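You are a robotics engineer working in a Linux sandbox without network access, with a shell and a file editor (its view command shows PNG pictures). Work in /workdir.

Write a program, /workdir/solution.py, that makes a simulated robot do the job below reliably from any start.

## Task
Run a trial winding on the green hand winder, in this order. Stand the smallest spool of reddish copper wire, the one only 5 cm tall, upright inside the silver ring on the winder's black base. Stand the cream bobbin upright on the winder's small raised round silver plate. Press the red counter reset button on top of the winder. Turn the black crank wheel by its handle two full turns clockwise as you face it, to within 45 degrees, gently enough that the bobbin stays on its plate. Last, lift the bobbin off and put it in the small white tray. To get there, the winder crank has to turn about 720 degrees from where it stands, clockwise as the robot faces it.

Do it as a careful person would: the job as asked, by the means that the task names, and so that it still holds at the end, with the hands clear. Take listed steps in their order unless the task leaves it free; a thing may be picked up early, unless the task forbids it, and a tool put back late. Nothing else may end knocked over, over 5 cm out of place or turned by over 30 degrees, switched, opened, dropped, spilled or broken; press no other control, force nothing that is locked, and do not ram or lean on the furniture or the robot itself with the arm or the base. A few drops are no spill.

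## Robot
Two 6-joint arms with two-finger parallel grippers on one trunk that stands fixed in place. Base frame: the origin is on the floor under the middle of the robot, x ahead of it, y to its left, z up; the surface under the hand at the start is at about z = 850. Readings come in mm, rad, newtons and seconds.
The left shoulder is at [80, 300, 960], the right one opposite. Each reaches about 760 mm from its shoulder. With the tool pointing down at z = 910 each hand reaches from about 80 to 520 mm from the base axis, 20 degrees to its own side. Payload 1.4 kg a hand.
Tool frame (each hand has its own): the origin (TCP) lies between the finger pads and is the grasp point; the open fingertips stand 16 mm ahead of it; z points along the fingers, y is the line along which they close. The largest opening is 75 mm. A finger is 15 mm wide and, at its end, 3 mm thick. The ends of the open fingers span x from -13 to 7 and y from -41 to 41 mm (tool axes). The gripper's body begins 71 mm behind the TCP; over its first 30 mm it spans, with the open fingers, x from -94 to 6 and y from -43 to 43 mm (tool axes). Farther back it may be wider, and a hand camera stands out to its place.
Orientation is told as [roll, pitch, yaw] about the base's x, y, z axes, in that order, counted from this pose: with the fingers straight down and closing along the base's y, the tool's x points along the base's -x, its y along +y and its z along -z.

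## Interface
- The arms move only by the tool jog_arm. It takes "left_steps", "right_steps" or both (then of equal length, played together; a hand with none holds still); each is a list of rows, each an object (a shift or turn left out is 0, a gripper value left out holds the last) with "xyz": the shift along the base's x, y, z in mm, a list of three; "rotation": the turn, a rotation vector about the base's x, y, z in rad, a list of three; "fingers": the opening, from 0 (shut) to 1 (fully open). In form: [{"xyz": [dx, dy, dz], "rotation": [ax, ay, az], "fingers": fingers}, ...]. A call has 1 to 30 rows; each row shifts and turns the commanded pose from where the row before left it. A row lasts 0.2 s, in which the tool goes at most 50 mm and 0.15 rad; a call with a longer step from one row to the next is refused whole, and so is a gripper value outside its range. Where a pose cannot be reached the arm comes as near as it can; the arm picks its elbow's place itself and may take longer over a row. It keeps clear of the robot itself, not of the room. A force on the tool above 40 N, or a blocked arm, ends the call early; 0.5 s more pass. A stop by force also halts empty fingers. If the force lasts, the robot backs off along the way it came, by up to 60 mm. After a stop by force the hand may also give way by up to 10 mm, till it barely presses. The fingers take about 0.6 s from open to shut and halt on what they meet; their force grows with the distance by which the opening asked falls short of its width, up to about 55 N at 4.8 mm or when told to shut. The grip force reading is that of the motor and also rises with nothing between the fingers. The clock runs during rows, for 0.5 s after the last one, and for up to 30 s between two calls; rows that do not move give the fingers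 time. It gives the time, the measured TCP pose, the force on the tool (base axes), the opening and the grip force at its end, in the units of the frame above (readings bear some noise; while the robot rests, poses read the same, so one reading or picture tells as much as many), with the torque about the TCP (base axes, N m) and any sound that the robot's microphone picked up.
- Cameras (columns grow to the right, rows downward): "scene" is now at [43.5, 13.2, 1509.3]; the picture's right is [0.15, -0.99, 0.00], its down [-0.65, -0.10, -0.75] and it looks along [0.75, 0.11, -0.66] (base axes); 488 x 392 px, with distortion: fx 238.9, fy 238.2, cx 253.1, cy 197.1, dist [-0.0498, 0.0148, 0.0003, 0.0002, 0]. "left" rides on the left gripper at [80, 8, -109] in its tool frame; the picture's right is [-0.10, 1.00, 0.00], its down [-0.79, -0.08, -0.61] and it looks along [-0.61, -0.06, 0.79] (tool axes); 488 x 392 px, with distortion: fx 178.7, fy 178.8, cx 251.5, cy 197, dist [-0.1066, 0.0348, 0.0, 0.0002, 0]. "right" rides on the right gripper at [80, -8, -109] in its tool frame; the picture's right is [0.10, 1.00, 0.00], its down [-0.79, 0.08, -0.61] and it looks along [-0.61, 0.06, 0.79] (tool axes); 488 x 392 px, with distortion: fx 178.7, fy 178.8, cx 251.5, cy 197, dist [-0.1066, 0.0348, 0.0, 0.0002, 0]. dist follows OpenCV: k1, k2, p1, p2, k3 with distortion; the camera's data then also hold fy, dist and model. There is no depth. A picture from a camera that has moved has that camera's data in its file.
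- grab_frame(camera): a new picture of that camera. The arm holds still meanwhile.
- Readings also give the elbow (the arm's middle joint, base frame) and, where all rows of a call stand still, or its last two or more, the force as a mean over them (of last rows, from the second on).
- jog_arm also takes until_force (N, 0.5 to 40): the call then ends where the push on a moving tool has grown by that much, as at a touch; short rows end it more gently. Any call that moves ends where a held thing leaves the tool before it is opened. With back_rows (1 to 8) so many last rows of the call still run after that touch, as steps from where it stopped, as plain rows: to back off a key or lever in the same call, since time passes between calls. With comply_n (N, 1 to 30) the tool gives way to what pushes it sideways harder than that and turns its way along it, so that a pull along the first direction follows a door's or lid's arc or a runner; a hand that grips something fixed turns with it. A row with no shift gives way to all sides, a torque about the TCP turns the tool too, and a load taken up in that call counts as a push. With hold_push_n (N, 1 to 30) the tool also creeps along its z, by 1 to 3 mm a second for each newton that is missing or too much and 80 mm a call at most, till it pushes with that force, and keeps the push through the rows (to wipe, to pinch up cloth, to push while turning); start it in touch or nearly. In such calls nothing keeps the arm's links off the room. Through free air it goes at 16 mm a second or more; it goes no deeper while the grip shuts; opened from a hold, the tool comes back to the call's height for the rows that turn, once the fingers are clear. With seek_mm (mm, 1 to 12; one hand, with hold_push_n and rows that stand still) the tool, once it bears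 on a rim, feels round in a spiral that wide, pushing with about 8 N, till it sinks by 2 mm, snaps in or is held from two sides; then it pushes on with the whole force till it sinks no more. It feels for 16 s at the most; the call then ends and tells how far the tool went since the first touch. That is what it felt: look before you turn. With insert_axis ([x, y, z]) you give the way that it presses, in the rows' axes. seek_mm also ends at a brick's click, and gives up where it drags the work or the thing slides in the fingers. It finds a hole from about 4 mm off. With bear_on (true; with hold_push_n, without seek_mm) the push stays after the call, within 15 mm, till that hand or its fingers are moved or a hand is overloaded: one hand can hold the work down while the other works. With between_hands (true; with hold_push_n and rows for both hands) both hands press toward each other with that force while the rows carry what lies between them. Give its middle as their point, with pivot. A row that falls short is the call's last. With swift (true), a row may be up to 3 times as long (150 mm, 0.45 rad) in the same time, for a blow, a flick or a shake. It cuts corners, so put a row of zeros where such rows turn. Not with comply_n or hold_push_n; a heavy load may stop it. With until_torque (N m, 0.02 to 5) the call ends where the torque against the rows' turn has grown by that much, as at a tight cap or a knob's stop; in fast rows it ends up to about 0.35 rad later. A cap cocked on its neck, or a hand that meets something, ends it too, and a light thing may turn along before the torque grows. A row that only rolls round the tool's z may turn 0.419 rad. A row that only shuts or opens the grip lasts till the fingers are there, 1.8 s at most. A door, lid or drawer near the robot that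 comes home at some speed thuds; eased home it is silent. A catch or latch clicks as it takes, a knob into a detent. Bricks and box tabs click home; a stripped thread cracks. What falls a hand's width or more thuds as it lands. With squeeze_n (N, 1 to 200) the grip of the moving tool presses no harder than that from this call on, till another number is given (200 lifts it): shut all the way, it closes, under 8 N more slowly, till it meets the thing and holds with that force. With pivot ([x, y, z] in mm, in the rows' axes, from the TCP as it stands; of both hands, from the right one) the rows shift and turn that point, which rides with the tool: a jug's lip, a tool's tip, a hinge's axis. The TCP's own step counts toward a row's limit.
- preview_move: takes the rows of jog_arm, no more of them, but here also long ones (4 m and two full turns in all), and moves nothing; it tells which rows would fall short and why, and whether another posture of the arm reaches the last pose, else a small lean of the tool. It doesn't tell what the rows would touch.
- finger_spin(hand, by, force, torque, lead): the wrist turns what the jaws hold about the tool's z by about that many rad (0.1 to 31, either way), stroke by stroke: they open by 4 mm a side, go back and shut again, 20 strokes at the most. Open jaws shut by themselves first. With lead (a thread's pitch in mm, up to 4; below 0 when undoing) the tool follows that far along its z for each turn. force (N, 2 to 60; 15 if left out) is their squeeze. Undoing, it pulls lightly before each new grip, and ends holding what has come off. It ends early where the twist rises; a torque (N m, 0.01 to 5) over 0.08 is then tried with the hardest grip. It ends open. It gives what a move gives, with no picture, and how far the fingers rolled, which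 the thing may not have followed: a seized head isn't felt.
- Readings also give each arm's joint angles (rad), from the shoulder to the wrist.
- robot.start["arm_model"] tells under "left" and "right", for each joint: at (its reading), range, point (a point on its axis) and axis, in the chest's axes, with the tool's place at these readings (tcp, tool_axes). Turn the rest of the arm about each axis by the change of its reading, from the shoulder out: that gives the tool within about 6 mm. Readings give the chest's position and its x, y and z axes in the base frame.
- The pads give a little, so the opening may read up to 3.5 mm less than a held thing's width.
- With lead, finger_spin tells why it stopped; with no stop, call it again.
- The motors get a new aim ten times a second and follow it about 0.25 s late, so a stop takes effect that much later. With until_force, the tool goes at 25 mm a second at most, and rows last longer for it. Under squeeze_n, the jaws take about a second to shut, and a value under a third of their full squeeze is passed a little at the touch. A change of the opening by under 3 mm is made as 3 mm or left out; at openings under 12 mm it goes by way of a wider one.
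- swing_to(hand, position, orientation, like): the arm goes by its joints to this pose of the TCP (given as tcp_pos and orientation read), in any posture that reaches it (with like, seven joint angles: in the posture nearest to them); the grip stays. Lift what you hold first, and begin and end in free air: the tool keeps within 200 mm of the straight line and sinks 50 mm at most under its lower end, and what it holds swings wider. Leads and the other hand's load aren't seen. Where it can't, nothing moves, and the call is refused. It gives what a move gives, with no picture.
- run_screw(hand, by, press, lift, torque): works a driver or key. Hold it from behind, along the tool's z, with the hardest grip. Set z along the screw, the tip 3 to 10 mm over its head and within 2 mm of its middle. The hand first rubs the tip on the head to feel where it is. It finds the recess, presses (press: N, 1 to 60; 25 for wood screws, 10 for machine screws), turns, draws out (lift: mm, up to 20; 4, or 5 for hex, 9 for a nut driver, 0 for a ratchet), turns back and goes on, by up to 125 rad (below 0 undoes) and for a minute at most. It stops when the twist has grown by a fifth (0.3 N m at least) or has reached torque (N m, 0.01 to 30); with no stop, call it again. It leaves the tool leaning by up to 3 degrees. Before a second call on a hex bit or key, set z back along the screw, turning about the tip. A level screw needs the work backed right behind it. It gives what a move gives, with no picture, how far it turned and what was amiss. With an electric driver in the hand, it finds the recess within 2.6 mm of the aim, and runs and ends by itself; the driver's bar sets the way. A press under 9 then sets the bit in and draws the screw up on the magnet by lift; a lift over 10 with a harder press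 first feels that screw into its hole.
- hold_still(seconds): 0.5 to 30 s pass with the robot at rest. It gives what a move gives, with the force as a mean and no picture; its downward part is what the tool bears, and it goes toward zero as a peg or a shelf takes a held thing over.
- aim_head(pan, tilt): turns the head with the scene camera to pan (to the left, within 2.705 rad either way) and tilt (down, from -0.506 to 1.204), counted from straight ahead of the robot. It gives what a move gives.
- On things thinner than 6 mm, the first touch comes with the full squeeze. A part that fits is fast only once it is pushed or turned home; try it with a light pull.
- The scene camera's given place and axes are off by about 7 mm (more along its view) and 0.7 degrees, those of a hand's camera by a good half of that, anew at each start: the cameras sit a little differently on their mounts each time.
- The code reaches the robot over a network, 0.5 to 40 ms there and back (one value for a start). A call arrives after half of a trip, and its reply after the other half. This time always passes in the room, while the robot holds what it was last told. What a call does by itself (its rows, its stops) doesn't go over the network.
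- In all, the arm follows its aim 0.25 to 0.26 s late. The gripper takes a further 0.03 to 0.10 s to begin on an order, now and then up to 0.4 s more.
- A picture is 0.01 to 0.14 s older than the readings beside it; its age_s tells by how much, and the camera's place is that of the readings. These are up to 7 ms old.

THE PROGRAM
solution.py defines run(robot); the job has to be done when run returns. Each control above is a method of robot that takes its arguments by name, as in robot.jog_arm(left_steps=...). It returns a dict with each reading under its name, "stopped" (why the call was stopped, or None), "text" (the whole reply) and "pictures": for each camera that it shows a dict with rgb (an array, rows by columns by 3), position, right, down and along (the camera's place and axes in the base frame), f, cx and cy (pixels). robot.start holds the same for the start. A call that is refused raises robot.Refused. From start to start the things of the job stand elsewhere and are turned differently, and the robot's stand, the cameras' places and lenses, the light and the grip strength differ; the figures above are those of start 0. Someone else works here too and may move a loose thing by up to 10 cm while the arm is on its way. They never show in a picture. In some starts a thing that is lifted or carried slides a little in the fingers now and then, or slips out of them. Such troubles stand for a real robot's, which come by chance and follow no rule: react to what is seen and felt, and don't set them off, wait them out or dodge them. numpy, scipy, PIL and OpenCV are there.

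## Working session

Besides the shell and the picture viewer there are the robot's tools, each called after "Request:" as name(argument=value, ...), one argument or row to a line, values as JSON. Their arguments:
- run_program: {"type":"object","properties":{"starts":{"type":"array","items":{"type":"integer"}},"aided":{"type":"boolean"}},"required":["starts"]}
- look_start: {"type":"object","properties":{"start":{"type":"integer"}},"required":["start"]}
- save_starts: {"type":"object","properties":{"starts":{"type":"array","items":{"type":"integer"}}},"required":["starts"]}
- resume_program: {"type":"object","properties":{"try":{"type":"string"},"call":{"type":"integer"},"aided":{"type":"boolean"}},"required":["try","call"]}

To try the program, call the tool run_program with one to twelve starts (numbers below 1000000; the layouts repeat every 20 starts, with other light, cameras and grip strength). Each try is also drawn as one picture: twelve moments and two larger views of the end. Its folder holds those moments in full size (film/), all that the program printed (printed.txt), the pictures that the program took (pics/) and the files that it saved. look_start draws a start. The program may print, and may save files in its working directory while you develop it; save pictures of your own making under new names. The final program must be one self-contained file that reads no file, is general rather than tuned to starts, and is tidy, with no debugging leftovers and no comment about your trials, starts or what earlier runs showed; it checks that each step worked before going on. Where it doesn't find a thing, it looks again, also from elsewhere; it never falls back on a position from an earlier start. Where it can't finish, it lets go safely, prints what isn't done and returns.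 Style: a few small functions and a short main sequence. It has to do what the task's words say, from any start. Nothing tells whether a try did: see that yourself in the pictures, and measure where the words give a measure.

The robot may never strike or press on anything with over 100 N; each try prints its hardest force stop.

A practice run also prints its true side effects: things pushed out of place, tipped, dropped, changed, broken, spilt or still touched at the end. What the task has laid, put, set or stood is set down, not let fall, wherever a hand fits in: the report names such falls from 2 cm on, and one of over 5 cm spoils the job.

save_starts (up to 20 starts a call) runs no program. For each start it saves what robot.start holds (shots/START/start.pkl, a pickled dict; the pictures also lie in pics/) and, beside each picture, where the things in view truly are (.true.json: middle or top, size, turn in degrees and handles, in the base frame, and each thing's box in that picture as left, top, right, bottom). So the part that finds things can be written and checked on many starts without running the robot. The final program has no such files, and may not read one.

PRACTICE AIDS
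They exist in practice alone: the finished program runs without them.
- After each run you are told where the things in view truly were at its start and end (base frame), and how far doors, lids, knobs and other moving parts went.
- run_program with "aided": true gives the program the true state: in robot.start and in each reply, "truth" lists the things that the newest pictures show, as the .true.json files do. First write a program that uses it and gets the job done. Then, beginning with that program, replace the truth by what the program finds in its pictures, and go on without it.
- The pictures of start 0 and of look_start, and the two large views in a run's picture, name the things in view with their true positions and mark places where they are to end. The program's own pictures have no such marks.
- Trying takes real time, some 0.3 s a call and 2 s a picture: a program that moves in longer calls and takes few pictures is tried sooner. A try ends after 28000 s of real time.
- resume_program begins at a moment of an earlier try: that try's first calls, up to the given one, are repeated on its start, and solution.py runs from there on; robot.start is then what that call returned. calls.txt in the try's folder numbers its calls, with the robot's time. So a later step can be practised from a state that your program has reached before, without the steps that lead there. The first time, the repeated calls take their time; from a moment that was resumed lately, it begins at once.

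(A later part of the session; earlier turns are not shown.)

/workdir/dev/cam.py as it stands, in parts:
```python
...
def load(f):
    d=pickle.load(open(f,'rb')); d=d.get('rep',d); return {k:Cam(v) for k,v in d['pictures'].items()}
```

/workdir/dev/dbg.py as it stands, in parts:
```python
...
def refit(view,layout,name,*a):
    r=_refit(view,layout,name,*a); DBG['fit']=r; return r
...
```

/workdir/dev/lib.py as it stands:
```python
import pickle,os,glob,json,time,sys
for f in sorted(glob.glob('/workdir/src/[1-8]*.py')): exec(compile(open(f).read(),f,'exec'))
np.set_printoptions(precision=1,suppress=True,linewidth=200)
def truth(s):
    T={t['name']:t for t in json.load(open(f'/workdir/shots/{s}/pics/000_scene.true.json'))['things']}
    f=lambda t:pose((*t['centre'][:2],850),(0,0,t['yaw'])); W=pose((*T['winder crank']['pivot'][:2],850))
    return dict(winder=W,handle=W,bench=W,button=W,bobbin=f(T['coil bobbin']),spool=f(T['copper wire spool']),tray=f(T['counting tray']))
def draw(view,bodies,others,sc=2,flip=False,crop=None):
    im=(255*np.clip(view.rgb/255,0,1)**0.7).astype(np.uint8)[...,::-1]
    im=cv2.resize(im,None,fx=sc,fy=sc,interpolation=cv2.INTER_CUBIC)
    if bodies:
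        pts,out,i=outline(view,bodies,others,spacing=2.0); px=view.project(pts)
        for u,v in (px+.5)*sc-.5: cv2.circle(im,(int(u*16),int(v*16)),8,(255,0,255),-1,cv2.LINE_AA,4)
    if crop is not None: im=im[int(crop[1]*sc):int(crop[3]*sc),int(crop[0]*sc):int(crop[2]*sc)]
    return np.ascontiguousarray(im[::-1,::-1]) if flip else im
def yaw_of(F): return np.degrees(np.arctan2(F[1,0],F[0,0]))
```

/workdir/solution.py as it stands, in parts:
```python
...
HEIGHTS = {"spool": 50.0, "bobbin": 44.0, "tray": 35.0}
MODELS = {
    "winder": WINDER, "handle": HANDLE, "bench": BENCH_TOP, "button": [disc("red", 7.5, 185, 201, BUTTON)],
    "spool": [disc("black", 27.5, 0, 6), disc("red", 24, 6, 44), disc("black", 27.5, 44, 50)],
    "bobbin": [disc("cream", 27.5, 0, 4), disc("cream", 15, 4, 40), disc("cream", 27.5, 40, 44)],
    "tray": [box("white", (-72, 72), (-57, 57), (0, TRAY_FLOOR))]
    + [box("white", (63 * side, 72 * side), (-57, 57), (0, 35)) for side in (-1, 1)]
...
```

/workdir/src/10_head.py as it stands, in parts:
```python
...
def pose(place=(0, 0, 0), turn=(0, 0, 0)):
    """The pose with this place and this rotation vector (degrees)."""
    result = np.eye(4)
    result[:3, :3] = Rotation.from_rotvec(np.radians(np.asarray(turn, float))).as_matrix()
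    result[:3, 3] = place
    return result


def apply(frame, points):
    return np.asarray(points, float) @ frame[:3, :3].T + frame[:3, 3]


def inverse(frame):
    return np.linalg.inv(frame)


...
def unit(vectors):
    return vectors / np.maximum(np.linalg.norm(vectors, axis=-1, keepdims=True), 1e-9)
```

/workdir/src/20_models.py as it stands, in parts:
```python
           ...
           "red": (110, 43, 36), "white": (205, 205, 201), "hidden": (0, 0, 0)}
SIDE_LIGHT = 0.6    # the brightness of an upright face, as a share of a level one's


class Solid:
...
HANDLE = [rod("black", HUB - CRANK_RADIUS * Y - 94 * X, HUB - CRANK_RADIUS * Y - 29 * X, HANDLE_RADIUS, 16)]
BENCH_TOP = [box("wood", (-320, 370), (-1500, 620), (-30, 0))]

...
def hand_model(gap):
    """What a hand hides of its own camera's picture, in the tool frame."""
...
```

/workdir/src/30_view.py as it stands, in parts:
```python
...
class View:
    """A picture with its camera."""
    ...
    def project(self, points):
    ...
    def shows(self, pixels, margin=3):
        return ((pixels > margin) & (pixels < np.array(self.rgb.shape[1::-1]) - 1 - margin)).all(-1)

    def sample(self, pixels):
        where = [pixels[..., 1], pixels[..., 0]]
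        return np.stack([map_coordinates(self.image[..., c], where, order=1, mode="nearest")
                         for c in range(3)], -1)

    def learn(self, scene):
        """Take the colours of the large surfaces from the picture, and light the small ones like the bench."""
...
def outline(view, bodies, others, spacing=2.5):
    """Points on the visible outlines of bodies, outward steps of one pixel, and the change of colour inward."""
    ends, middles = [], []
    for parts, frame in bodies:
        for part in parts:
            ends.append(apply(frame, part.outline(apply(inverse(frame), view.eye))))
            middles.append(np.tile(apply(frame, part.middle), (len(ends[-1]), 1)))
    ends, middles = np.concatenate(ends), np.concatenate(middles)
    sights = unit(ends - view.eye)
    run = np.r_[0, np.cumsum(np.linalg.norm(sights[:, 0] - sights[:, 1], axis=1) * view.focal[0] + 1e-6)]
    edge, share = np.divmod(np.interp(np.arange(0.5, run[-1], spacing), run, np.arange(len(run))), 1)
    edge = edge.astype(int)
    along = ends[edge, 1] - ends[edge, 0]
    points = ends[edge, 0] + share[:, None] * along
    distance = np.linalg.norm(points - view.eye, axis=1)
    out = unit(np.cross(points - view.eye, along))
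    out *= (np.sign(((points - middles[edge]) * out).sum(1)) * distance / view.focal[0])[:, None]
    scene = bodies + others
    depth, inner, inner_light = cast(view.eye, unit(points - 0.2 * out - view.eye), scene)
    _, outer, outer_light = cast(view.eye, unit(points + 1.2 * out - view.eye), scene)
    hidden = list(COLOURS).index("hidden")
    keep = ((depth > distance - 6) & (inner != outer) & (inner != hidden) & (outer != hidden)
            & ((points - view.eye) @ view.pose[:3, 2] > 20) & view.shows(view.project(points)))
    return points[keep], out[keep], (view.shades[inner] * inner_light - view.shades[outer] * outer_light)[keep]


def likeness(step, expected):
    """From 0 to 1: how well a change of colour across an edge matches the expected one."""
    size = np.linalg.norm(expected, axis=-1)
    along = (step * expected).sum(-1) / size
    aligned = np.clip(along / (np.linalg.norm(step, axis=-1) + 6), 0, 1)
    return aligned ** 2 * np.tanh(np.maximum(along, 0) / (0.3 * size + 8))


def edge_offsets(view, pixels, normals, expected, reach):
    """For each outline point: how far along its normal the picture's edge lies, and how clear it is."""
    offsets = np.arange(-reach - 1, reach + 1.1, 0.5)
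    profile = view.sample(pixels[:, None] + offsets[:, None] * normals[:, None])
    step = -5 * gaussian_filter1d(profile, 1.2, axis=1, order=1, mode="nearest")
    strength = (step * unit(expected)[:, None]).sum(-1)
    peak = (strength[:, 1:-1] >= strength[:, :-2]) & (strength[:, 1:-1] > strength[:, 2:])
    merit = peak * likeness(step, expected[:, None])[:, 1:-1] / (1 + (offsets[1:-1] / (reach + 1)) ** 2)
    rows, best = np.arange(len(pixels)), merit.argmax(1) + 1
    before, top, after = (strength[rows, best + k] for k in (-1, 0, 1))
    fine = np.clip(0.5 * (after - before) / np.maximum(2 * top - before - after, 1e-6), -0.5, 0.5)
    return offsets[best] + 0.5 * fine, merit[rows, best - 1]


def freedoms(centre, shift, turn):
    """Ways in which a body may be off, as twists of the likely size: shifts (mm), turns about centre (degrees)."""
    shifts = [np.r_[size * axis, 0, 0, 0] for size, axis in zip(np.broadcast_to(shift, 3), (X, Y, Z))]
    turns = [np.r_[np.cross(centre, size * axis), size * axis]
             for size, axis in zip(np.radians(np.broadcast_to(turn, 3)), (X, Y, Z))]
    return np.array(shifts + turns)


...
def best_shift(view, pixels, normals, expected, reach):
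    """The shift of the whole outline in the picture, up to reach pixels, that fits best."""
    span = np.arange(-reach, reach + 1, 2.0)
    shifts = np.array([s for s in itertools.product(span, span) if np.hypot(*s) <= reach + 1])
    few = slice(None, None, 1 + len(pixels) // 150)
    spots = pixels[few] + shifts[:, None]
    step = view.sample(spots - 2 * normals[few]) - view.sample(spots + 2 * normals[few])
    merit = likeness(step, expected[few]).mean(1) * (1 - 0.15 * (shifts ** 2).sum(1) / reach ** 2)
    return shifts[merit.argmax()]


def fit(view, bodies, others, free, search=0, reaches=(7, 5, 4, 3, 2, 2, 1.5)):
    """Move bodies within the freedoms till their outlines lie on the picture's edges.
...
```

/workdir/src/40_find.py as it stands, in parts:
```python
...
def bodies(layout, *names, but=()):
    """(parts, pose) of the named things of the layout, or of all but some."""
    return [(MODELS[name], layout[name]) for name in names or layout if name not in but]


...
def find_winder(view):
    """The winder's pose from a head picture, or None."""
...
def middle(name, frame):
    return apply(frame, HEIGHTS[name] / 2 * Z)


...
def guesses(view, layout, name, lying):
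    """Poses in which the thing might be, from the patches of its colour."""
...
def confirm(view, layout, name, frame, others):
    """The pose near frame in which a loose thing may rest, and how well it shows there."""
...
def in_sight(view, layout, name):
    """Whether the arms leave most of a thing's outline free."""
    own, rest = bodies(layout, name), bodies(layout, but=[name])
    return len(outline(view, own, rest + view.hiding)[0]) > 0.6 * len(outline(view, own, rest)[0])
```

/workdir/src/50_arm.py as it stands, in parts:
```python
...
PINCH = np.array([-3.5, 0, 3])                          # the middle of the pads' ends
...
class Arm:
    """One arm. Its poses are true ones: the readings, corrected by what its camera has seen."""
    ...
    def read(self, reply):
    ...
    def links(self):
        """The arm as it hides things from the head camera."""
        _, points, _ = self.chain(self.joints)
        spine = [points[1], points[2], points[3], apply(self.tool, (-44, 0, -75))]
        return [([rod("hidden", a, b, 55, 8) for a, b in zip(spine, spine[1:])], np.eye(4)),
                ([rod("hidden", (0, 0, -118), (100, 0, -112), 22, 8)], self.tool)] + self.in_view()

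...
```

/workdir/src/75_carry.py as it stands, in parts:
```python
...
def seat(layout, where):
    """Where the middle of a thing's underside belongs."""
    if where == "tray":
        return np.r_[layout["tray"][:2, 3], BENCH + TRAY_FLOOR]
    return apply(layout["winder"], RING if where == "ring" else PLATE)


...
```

View /workdir/dev/a.png

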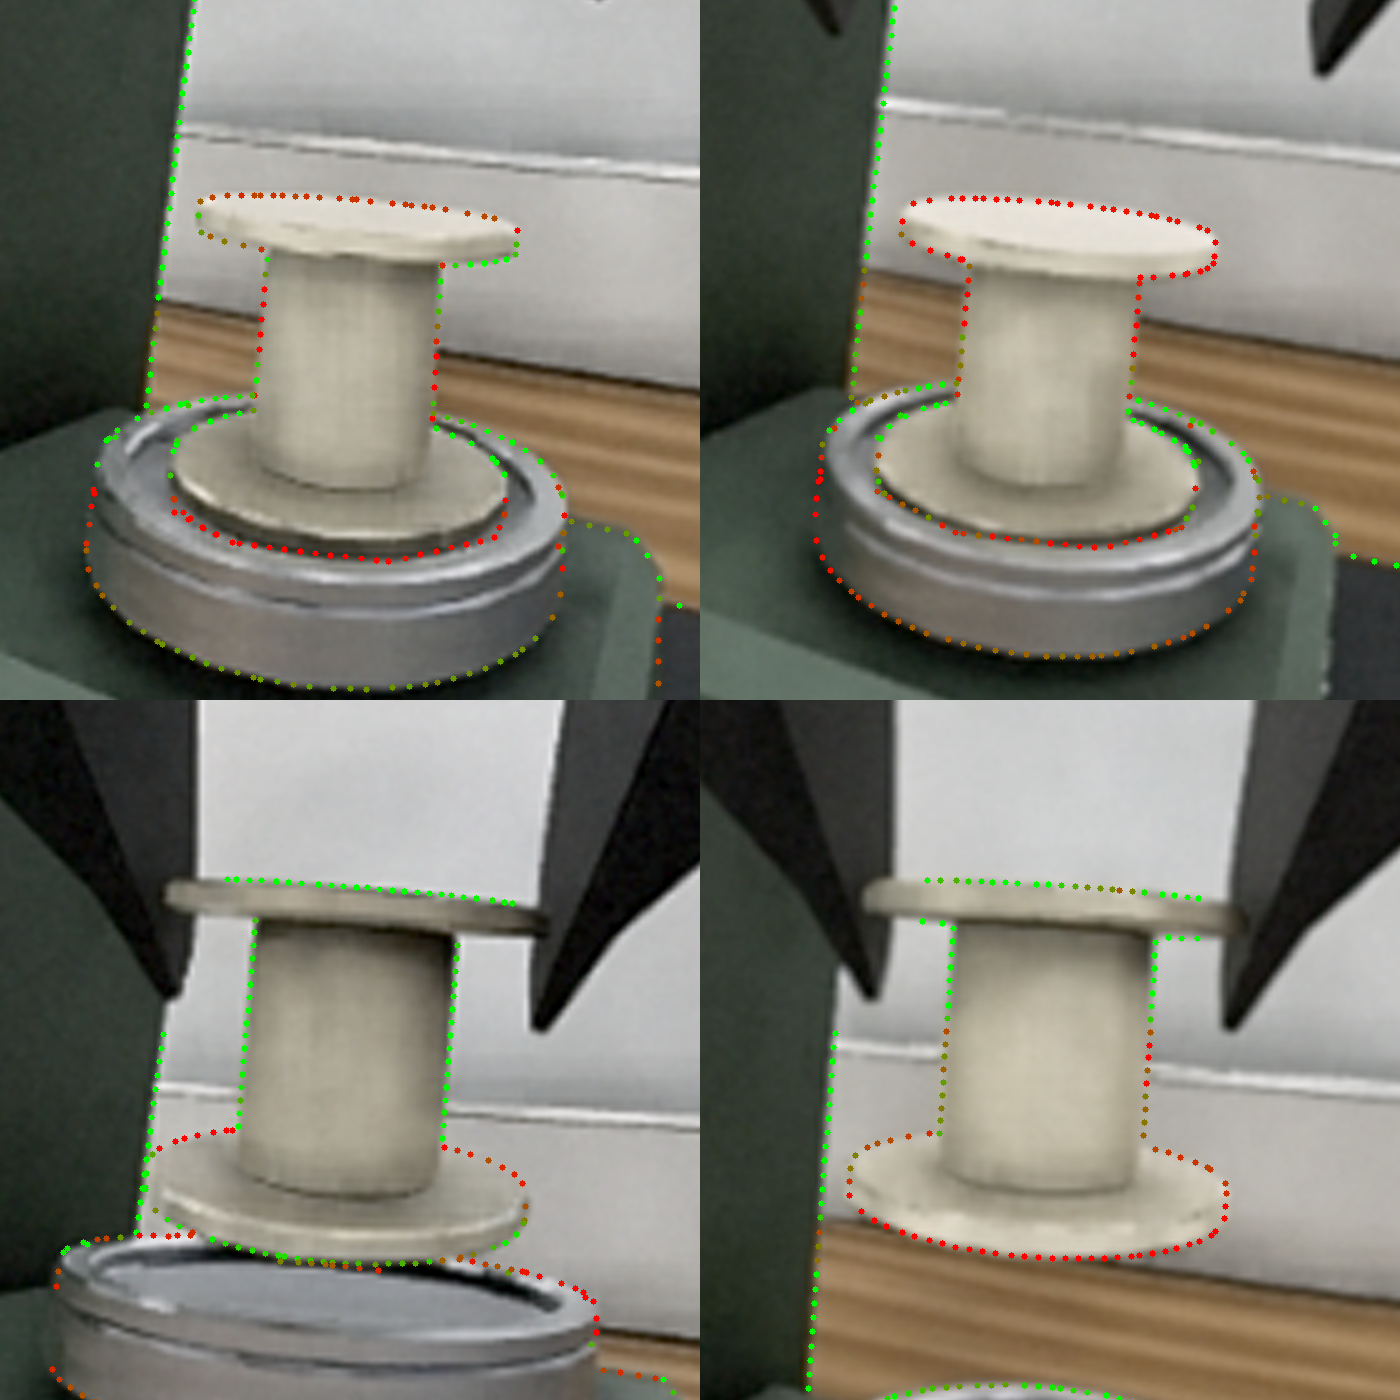

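```bash
cd /workdir; python3 - <<'E'
exec(open('/workdir/dev/lib.py').read())
for f in ['012_start0/look010','012_start0/look032','012_start0/look081','012_start1/look010','012_start1/look031','012_start1/look075']:
    d=pickle.load(open(f'/workdir/runs/{f}.pkl','rb')); v=View(d['pic']); v.pose=d['pose']; W=d['layout']['winder']
    for y in(-200,-300,-450,-600):
        xs=np.arange(300,620,5.); P=apply(W,np.c_[xs,0*xs+y,0*xs]); px=v.project(P)
        if not v.shows(px).all(): continue
        s=v.sample(px); w=s[:,2]>55
        print(f,y,'wood to',xs[w].max() if w.any() else None,end='; ')
        zs=np.arange(5,200,10.); print(v.sample(v.project(apply(W,np.c_[0*zs+450,0*zs+y,zs])))[:,0].astype(int))
E
```

```text
012_start0/look010 -200 wood to 435.0; [107 121 139 151 157 163 165 165 163 163 166 142 134 153 135   7  18  28  32  32]
012_start0/look010 -300 wood to 430.0; [115 135 149 161 166 169 171 173 174 173 174 146 154 163 176 181 184 182 181 184]
012_start0/look010 -450 wood to 425.0; [121 136 148 160 171 173 174 177 177 170 168 123 140 165 175 184 183 181 183 182]
012_start0/look010 -600 wood to 455.0; [ 38  36  38  41  43  42  42  45  20  61 142 155 139 157 175 182 183 181 180 179]
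012_start0/look032 -200 wood to 615.0; [ 10  10  11  13  13  13  12  10  10   8   8   5   3   2   1  26 181 176 176 176]
012_start0/look032 -300 wood to 615.0; [ 28  29  30  30  32  35  34  34  35  37  33  30  17   2   6  33 168 163 165 167]
012_start0/look032 -450 wood to 425.0; [ 93 116 133 144 154 153 154 155 157 156 135 139 149  54   1   3   2   3   3   2]
012_start0/look032 -600 wood to None; [ 30  54  60  73  88  96 103 105 108 110  82  90 157 160 164 168 169 171 171 171]
012_start0/look081 -200 wood to 435.0; [ 96 118 137 154 163 162 164 167 169 167 157 137 145 158 165 171 170 172 170 169]
012_start0/look081 -300 wood to 430.0; [ 98 125 139 160 166 168 172 176 177 173 160 126 139 158 167 170 170 169 166 166]
012_start1/look010 -200 wood to 425.0; [127 137 150 159 165 166 168 170 171 166 205 151 152 162 175 183 184 183 180 180]
012_start1/look010 -300 wood to 420.0; [122 139 151 164 168 170 172 174 173 154 186 137 148 164 178 183 186 187 186 185]
012_start1/look010 -450 wood to 420.0; [121 135 153 168 177 179 183 184 183 172 185 141 160 178 188 196 198 196 194 193]
012_start1/look010 -600 wood to 465.0; [ 29  29  31  33  33  33  33  21  55  96 189 139 156 173 181 187 185 186 186 186]
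012_start1/look031 -200 wood to 440.0; [ 95 129 141 153 164 165 169 166  71   2   1   3   5   5  11  16  18  19  21  22]
012_start1/look031 -300 wood to 615.0; [ 54  56  58  60  62  61  61  60  59  56  53  42  14   7   8  83 177 176 178 179]
012_start1/look031 -450 wood to 435.0; [105 142 153 163 174 176 174 172 175 174 117  16   3   2   3   5   8  21  29  32]
012_start1/look031 -600 wood to 415.0; [ 31  54  62  78  92  99 107 114 119 120 114 152 169 182 191 192 191 189 189 190]
012_start1/look075 -200 wood to 440.0; [ 77 108 127 142 150 152 154 155 153 153 139 135 127 138 153 124   8   5  16  26]
012_start1/look075 -300 wood to 435.0; [ 94 115 132 149 154 156 157 158 162 168 164 124 132 149 162 168 170 174 171 172]
012_start1/look075 -450 wood to 425.0; [109 127 143 162 169 170 174 172 172 169 169 118 145 163 176 179 177 179 182 183]
```

```bash
cd /workdir; python3 - <<'E'
p='/workdir/src/20_models.py'; s=open(p).read()
s=s.replace('(-320, 370)','(-320, 435)')
open(p,'w').write(s)
p='/workdir/src/30_view.py'; s=open(p).read()
s=s.replace('''    return points[keep], out[keep], (view.shades[inner] * inner_light - view.shades[outer] * outer_light)[keep]''',
'''    inner, outer = (view.shades[inner] * inner_light)[keep], (view.shades[outer] * outer_light)[keep]
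    return points[keep], out[keep], np.c_[inner - outer, LIGHT_DOUBT * np.maximum(inner, outer)[:, 0]]''')
s=s.replace('''    """Points on the visible outlines of bodies, outward steps of one pixel, and the change of colour inward."""''',
'''    """The visible outlines of bodies.

    Gives points, outward steps of one pixel, and the change of colour inward with the doubt about its brightness.
    """''')
s=s.replace('''    """From 0 to 1: how well a change of colour across an edge matches the expected one."""
    size = np.linalg.norm(expected, axis=-1)
    along = (step * expected).sum(-1) / size
    aligned = np.clip(along / (np.linalg.norm(step, axis=-1) + 6), 0, 1)
    return aligned ** 2 * np.tanh(np.maximum(along, 0) / (0.3 * size + 8))
''','''    """How well (0 to 1) a change of colour across an edge matches the expected one, and its size that way."""
    expected, doubt = expected[..., :3], expected[..., 3:] * X
    expected = expected + np.clip(step - expected, -doubt, doubt)
    size = np.linalg.norm(expected, axis=-1) + 1e-6
    along = (step * expected).sum(-1) / size
    aligned = np.clip(along / (np.linalg.norm(step, axis=-1) + 6), 0, 1)
    return aligned ** 2 * np.tanh(np.maximum(along, 0) / (0.3 * size + 8)), along
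''')
s=s.replace('''    strength = (step * unit(expected)[:, None]).sum(-1)
''','''    match, strength = likeness(step, expected[:, None])
''')
s=s.replace('''peak * likeness(step, expected[:, None])[:, 1:-1] /''','''peak * match[:, 1:-1] /''')
s=s.replace('''likeness(step, expected[few]).mean(1)''','''likeness(step, expected[few])[0].mean(1)''')
open(p,'w').write(s)
p='/workdir/src/20_models.py'; s=open(p).read()
s=s.replace('''as a share of a level one's
''','''as a share of a level one's
LIGHT_DOUBT = 0.3   # the share by which shadows and lamps may change a brightness
''')
open(p,'w').write(s)
E
python3 dev/v9.py new 012_start0 012_start1 > /tmp/n2.txt; paste -d'\n' /tmp/n.txt /tmp/n2.txt | cut -c1-120 | grep -E "bob|^[0-9]"
```

```text
start0/look021 W 0.52  722 | spo 0.60 245 [-1.6  1.5 -1.4] | bob 0.65 115 [-0.   1.3 -1.8] | tra 0.74 300 [-3.9 -2.6 -1.
start0/look021 W 0.54  720 | spo 0.63 247 [-1.5  1.5 -1.3] | bob 0.68 115 [ 0.1  1.4 -1.5] | tra 0.83 297 [-3.8 -2.3 -0.
start0/look024 W 0.53   87 | spo 0.73 165 [-6.5  0.7 -2.7] | bob 0.51  65 [ 1.7  2.7 -1.8] | tra 0.52  62 [ 3.1 -3.1 -1.
start0/look024 W 0.53   90 | spo 0.71 180 [-4.3  0.6 -2.4] | bob 0.59  62 [ 1.7  2.6 -1.7] | tra 0.49  57 [ 3.1 -3.1 -1.
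start0/look029 W 0.43  240 | spo 0.76 122 [-6.7  0.1 -1.3] | bob 0.32  52 [-1.4  1.   0. ] | tra 0.77 365 [-1.4  2.8 -0.
start0/look029 W 0.46  242 | spo 0.77 122 [-6.   0.9 -1.2] | bob 0.55 107 [-0.5  1.7  0.2] | tra 0.77 360 [-0.3  3.  -0.
start0/look054 W 0.46  740 | bob 0.63 177 [-0.9 -0.8 -0.5] | tra 0.76 210 [ 0.3 -0.4 -1.1]
start0/look054 W 0.48  737 | bob 0.70 175 [-0.9 -0.7 -0.5] | tra 0.82 212 [ 0.3 -0.4 -1.1]
start0/look057 W 0.32  467 | bob 0.55 272 [-1.7  0.9  2. ]
start0/look057 W 0.36  472 | bob 0.61 290 [-1.3  0.9  2.1]
start0/look060 W 0.42  247 | bob 0.52 117 [-6.6 -1.5 -0.7]
start0/look060 W 0.45  242 | bob 0.57 110 [-6.8 -1.5 -0.7]
start0/look064 W 0.39  452 | bob 0.55 267 [-1.5  3.2  1. ]
start0/look064 W 0.42  470 | bob 0.61 267 [-1.6  3.4  0.8]
start0/look067 W 0.56  417 | bob 0.64 270 [-1.   0.2 -0.3]
start0/look067 W 0.63  425 | bob 0.70 270 [-0.9  0.3 -0.2]
start0/look070 W 0.45  547 | bob 0.53 270 [-0.9  0.6  0.2]
start0/look070 W 0.52  562 | bob 0.65 260 [-0.6  0.6  0.1]
start0/look074 W 0.41  550 | bob 0.56 285 [-1.1  0.8  0.5]
start0/look074 W 0.50  555 | bob 0.67 287 [-0.9  0.7  0.4]
start0/look081 W 0.44  557 | bob 0.32 202 [-2.7 -1.5  0.4]
start0/look081 W 0.51  577 | bob 0.56 210 [-1.8 -1.1  0.5]
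start1/look021 W 0.46  480 | spo 0.60 285 [-1.6  0.8  0.3] | bob 0.60  75 [-1.8 -0.1 -0.1]
start1/look021 W 0.48  475 | spo 0.60 282 [-1.9  1.1  0.3] | bob 0.60  75 [-2.  -0.  -0.1]
start1/look024 W 0.39  402 | spo 0.61 352 [ 0.6  0.9 -1. ] | bob 0.67 155 [-1.6  0.1 -1.6]
start1/look024 W 0.39  405 | spo 0.61 352 [ 0.8  0.8 -1. ] | bob 0.72 155 [-1.4  0.  -1.6]
start1/look028 W 0.40  440 | spo 0.55 337 [ 0.6  1.  -1.1] | bob 0.67 152 [-2.3 -0.8 -0.7]
start1/look028 W 0.40  432 | spo 0.54 337 [ 1.   1.2 -1.3] | bob 0.71 152 [-1.9 -0.8 -0.9]
start1/look049 W 0.48  830 | bob 0.59 212 [-1.9  0.6  0.2] | tra 0.77 287 [-1.9  0.8  0.3]
start1/look049 W 0.50  825 | bob 0.60 220 [-1.5  0.6 -0. ] | tra 0.80 282 [-1.8  0.8  0.1]
start1/look052 W 0.48  760 | bob 0.60 245 [-1.9  1.4 -0.9] | tra 0.01 272 [-0.9 -5.2  3.8]
start1/look052 W 0.49  765 | bob 0.62 242 [-1.9  1.4 -0.9] | tra 0.02 287 [ 1.4 -3.3  4.3]
start1/look055 W 0.59  177 | bob 0.41  97 [-1.7  1.4  0.6] | tra 0.63 267 [1.4 0.5 0.1]
start1/look055 W 0.61  182 | bob 0.52  97 [-2.   1.4  0.5] | tra 0.70 267 [1.3 0.5 0.1]
start1/look060 W 0.46  760 | bob 0.49 267 [-1.1  1.7 -1.4]
start1/look060 W 0.47  760 | bob 0.57 262 [-0.2  1.6 -1.4]
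start1/look063 W 0.52  555 | bob 0.35 287 [-0.2 -0.4  0.3]
start1/look063 W 0.60  540 | bob 0.50 282 [-0.1 -0.3  0.3]
start1/look066 W 0.46  632 | bob 0.47 280 [0.2 0.1 0.2]
start1/look066 W 0.55  630 | bob 0.60 282 [1.  0.3 0.3]
start1/look068 W 0.47  632 | bob 0.47 272 [0.2 0.2 0.3]
start1/look068 W 0.57  625 | bob 0.62 277 [0.9 0.5 0.4]
start1/look075 W 0.43  697 | bob 0.24 202 [-0.8 -0.4  0.6]
start1/look075 W 0.50  712 | bob 0.42 252 [1.9 1.  1.2]
13.919215440750122 46
12.728800058364868 46
```

```bash
cd /workdir; cat dev/t5.py; nproc
```

```text
exec(open('lib.py').read())
for s in range(20):
    if s==3: continue
    t=time.time(); v=View(pickle.load(open(f'../shots/{s}/start.pkl','rb'))['pictures']['scene']); F=truth(s)
    W=find_winder(v)
    if W is None: print(s,'no winder'); continue
    L=dict(winder=W,bench=W); M,sc,l=fit(v,bodies(L,'winder'),bodies(L,'bench'),freedoms(v.eye,6,.7),4); v.pose=inverse(M)@v.pose
    o='%2d W %s %.1f %.2f'%(s,(W-F['winder'])[:2,3],yaw_of(W),sc)
    for n in('tray','spool','bobbin'):
        f,sc=find(v,L,n)
        if f is None: o+=' | none'; continue
        L[n]=f; e=(inverse(W)@f)[:3,3]-(inverse(F['winder'])@F[n])[:3,3]
        o+=' | %s %s %.2f'%(n,e,sc)+(' yaw %.0f'%((yaw_of(f)-yaw_of(F[n])+90)%180-90) if n=='tray' else '')
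    print(o,'%.1fs'%(time.time()-t))
2
```

```bash
cd /workdir; cat > dev/t5.py <<'E'
exec(open('/workdir/dev/lib.py').read())
class R: pass
for s in map(int,sys.argv[1:]):
    t=time.time(); r=R(); r.start=pickle.load(open(f'/workdir/shots/{s}/start.pkl','rb')); v=View(r.start['pictures']['scene']); F=truth(s)
    arms=[Arm(r,'right'),Arm(r,'left')]
    W=find_winder(v)
    if W is None: print(s,'no winder'); continue
    L=dict(winder=W,bench=W,handle=W,button=W); v.hiding=[b for a in arms for b in a.links()]; v.learn(bodies(L)+v.hiding)
    M,sc,l=fit(v,bodies(L,'winder'),bodies(L,but=['winder'])+v.hiding,freedoms(v.eye,6,.7),6); v.pose=inverse(M)@v.pose
    o='%2d W %s %.1f %.2f'%(s,(W-F['winder'])[:2,3],yaw_of(W),sc)
    for n in('tray','spool','bobbin'):
        T=W@inverse(F['winder'])@F[n]; o+=' | %s'%n[:3]
        for lying in(False,True)[:1+(n!='tray')]:
            res=[confirm(v,L,n,g,v.hiding) for g in guesses(v,L,n,lying)]
            res=[(sc,np.linalg.norm(middle(n,f)-middle(n,T)),f) for f,sc in res]
            good=max([x for x in res if x[1]<(40 if lying else 8)],key=lambda x:x[0],default=(0,0,T)); bad=max([x for x in res if x[1]>=(40 if lying else 8)],key=lambda x:x[0],default=(0,0,T))
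            o+=' %s%.2f(%.0f)/%.2f(%.0f)'%('L' if lying else '',*good[:2],*bad[:2])
        L[n]=T; o+=' vis%d'%in_sight(v,L,n)
    print(o,'%.1fs'%(time.time()-t),flush=True)
E
python3 dev/t5.py 0 1 2 4 5 6 7 8 9 > /tmp/a.txt & python3 dev/t5.py 10 11 12 13 14 15 16 17 18 19 > /tmp/b.txt; wait; cat /tmp/a.txt /tmp/b.txt
cat > dev/t10.py <<'E'
exec(open('/workdir/dev/lib.py').read())
for f in sorted(glob.glob('/workdir/runs/012_start*/look*.pkl'))[::2]:
    d=pickle.load(open(f,'rb')); v=View(d['pic']); v.pose=d['pose']; L=d['layout']
    hand=[(hand_model(d['gap']),d['tool'])]; v.learn(bodies(L)+hand); out=f[-18:-4]
    for name in('spool','bobbin'):
        c={'plate':pose(seat(L,'plate')),'ring':pose(seat(L,'ring')),'hand':pose(apply(d['tool'],PINCH)-(HEIGHTS[name]-2.5)*Z)}
        for k,F in c.items():
            true=d['tool']@d['load'][1] if d['load'] and d['load'][0]==name else L[name]
            if np.linalg.norm((true-F)[:3,3])<70: continue
            fr,sc,ln=refit(v,L,name,F,hand,*((7,14) if k=='hand' else((9,9,5),(2,2,6))),14)
            if ln>60: out+=' | %s %s %.2f'%(name[:3],k,sc)
    print(out)
E
python3 dev/t10.py
```

```text
 0 W [ 3.2 -3.2] -0.5 0.66 | tra 0.66(2)/0.50(675) vis1 | spo 0.67(1)/0.00(0) L0.46(4)/0.00(0) vis1 | bob 0.77(1)/0.26(181) L0.63(7)/0.27(204) vis1 9.1s
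 1 W [ 4.3 -3.3] 0.2 0.67 | tra 0.62(1)/0.42(660) vis1 | spo 0.62(1)/0.00(0) L0.33(7)/0.00(0) vis1 | bob 0.79(0)/0.18(143) L0.67(7)/0.35(565) vis1 6.9s
 2 W [ 9.4 17.2] -0.5 0.62 | tra 0.00(0)/0.52(28) vis0 | spo 0.58(3)/0.00(0) L0.33(3)/0.00(0) vis1 | bob 0.79(3)/0.14(172) L0.72(7)/0.12(183) vis1 4.5s
 4 W [-10.2  11.5] -0.0 0.62 | tra 0.79(3)/0.44(618) vis1 | spo 0.42(2)/0.00(0) L0.28(7)/0.00(0) vis1 | bob 0.84(2)/0.25(159) L0.67(6)/0.33(177) vis1 6.5s
 5 W [-7.7  6.6] -0.1 0.61 | tra 0.73(4)/0.43(22) vis1 | spo 0.62(3)/0.00(0) L0.41(3)/0.00(0) vis1 | bob 0.73(3)/0.12(159) L0.69(6)/0.17(176) vis1 4.1s
 6 W [-2.2  9.7] 0.1 0.62 | tra 0.64(2)/0.38(655) vis1 | spo 0.61(1)/0.00(0) L0.29(3)/0.00(0) vis1 | bob 0.81(2)/0.22(253) L0.54(8)/0.34(272) vis1 7.9s
 7 W [3.5 6.6] 0.4 0.56 | tra 0.76(2)/0.35(19) vis1 | spo 0.58(3)/0.00(0) L0.38(3)/0.00(0) vis1 | bob 0.80(1)/0.20(198) L0.60(6)/0.29(209) vis1 5.1s
 8 W [-5.2  3.5] 0.0 0.61 | tra 0.60(1)/0.43(752) vis1 | spo 0.54(3)/0.00(0) L0.28(3)/0.00(0) vis1 | bob 0.67(1)/0.31(230) L0.60(8)/0.39(228) vis1 5.0s
 9 W [13.  -5.8] -0.3 0.66 | tra 0.71(1)/0.39(558) vis1 | spo 0.60(1)/0.00(0) L0.39(4)/0.00(0) vis1 | bob 0.80(1)/0.21(297) L0.49(7)/0.20(140) vis1 4.6s
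10 W [10.7 -8.6] -0.9 0.62 | tra 0.61(1)/0.49(734) vis1 | spo 0.64(0)/0.00(0) L0.43(4)/0.00(0) vis1 | bob 0.70(1)/0.24(189) L0.58(7)/0.39(181) vis1 4.3s
11 W [  5.5 -15.1] -0.6 0.60 | tra 0.61(1)/0.37(691) vis1 | spo 0.45(2)/0.00(480) L0.26(5)/0.00(480) vis1 | bob 0.76(1)/0.25(377) L0.63(8)/0.36(190) vis1 5.9s
12 W [-13.3   3.8] 0.3 0.61 | tra 0.72(2)/0.54(633) vis1 | spo 0.61(3)/0.00(438) L0.28(3)/0.00(438) vis1 | bob 0.75(1)/0.15(169) L0.61(6)/0.28(179) vis1 5.5s
13 W [4.7 3.6] -0.1 0.59 | tra 0.73(3)/0.46(20) vis1 | spo 0.51(3)/0.00(0) L0.39(5)/0.00(0) vis1 | bob 0.77(3)/0.24(199) L0.51(6)/0.31(211) vis1 5.0s
14 W [ 6.9 -1.7] 0.3 0.65 | tra 0.73(1)/0.50(678) vis1 | spo 0.70(1)/0.00(0) L0.44(4)/0.00(0) vis1 | bob 0.86(0)/0.36(392) L0.71(7)/0.50(390) vis1 6.3s
15 W [5.  3.4] 0.6 0.59 | tra 0.69(1)/0.38(21) vis1 | spo 0.55(2)/0.00(0) L0.41(4)/0.00(0) vis1 | bob 0.77(1)/0.24(207) L0.69(7)/0.37(198) vis1 5.4s
16 W [14.3  1.4] -0.1 0.67 | tra 0.43(1)/0.43(599) vis1 | spo 0.64(1)/0.00(562) L0.39(5)/0.00(562) vis1 | bob 0.62(0)/0.30(187) L0.58(7)/0.34(200) vis1 3.0s
17 W [-2.  -7.8] -0.2 0.66 | tra 0.66(1)/0.48(676) vis1 | spo 0.70(2)/0.00(385) L0.45(3)/0.00(385) vis1 | bob 0.79(1)/0.24(231) L0.57(7)/0.33(243) vis1 5.8s
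18 W [2.  3.4] -0.3 0.60 | tra 0.63(3)/0.41(731) vis1 | spo 0.55(2)/0.00(0) L0.39(6)/0.00(0) vis1 | bob 0.75(1)/0.25(142) L0.68(8)/0.33(154) vis1 5.8s
19 W [-8.9 10.4] -0.3 0.61 | tra 0.74(3)/0.50(851) vis1 | spo 0.60(2)/0.00(0) L0.37(3)/0.00(0) vis1 | bob 0.74(3)/0.00(698) L0.46(6)/0.00(698) vis1 4.3s
start0/look010 | spo plate 0.10 | spo ring 0.07 | spo hand 0.06 | bob plate 0.11 | bob hand 0.06
start0/look018 | spo plate 0.09 | spo ring 0.20 | spo hand 0.04 | bob plate 0.01 | bob ring 0.14 | bob hand 0.12
start0/look024 | spo plate 0.03 | bob plate 0.00 | bob hand 0.74
start0/look032 | spo plate 0.01 | bob plate 0.20 | bob ring 0.07 | bob hand 0.27
start0/look040 | spo plate 0.00 | bob plate 0.14 | bob ring 0.04 | bob hand 0.23
start0/look054 | spo plate 0.08 | spo hand 0.04 | bob plate 0.18 | bob hand 0.12
start0/look060 | spo hand 0.21
start0/look067 | spo plate 0.09 | spo hand 0.13
start0/look074 | spo plate 0.13 | spo hand 0.16
start1/look010 | spo plate 0.09 | spo ring 0.01 | spo hand 0.07 | bob plate 0.08 | bob hand 0.06
start1/look018 | spo plate 0.01 | spo ring 0.00 | spo hand 0.13 | bob plate 0.07 | bob hand 0.12
start1/look024 | spo ring 0.03 | bob hand 0.54
start1/look031 | spo plate 0.01 | bob plate 0.22 | bob ring 0.07 | bob hand 0.27
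start1/look036 | spo plate 0.02 | bob plate 0.16 | bob ring 0.11 | bob hand 0.31
start1/look049 | spo plate 0.12 | spo hand 0.06 | bob plate 0.01 | bob hand 0.16
start1/look055 | spo plate 0.00 | bob plate 0.00
start1/look063 | spo plate 0.06 | spo hand 0.11
start1/look068 | spo plate 0.14 | spo hand 0.12
```

```bash
cd /workdir; cat > /tmp/x.py <<'E'
exec(open('/workdir/dev/lib.py').read())
class R: pass
ims=[]
for s in (12,2,14,16):
    r=R(); r.start=pickle.load(open(f'/workdir/shots/{s}/start.pkl','rb')); v=View(r.start['pictures']['scene']); F=truth(s)
    arms=[Arm(r,'right'),Arm(r,'left')]; W=find_winder(v)
    L=dict(winder=W,bench=W,handle=W,button=W); v.hiding=[b for a in arms for b in a.links()]; v.learn(bodies(L)+v.hiding)
    B=[]
    for n in('tray','bobbin'):
        for ly in (0,1)[:1+(n!='tray')]:
            for g in guesses(v,L,n,ly):
                f,sc=confirm(v,L,n,g,v.hiding)
                if sc>0.38: B.append((MODELS[n],f))
    ims.append(draw(v,B,v.hiding,1.5))
cv2.imwrite('/workdir/dev/a.png',np.vstack([np.hstack(ims[i:i+2]) for i in range(0,len(ims),2)]))
E
python3 /tmp/x.py
```

```text
(no output)
```

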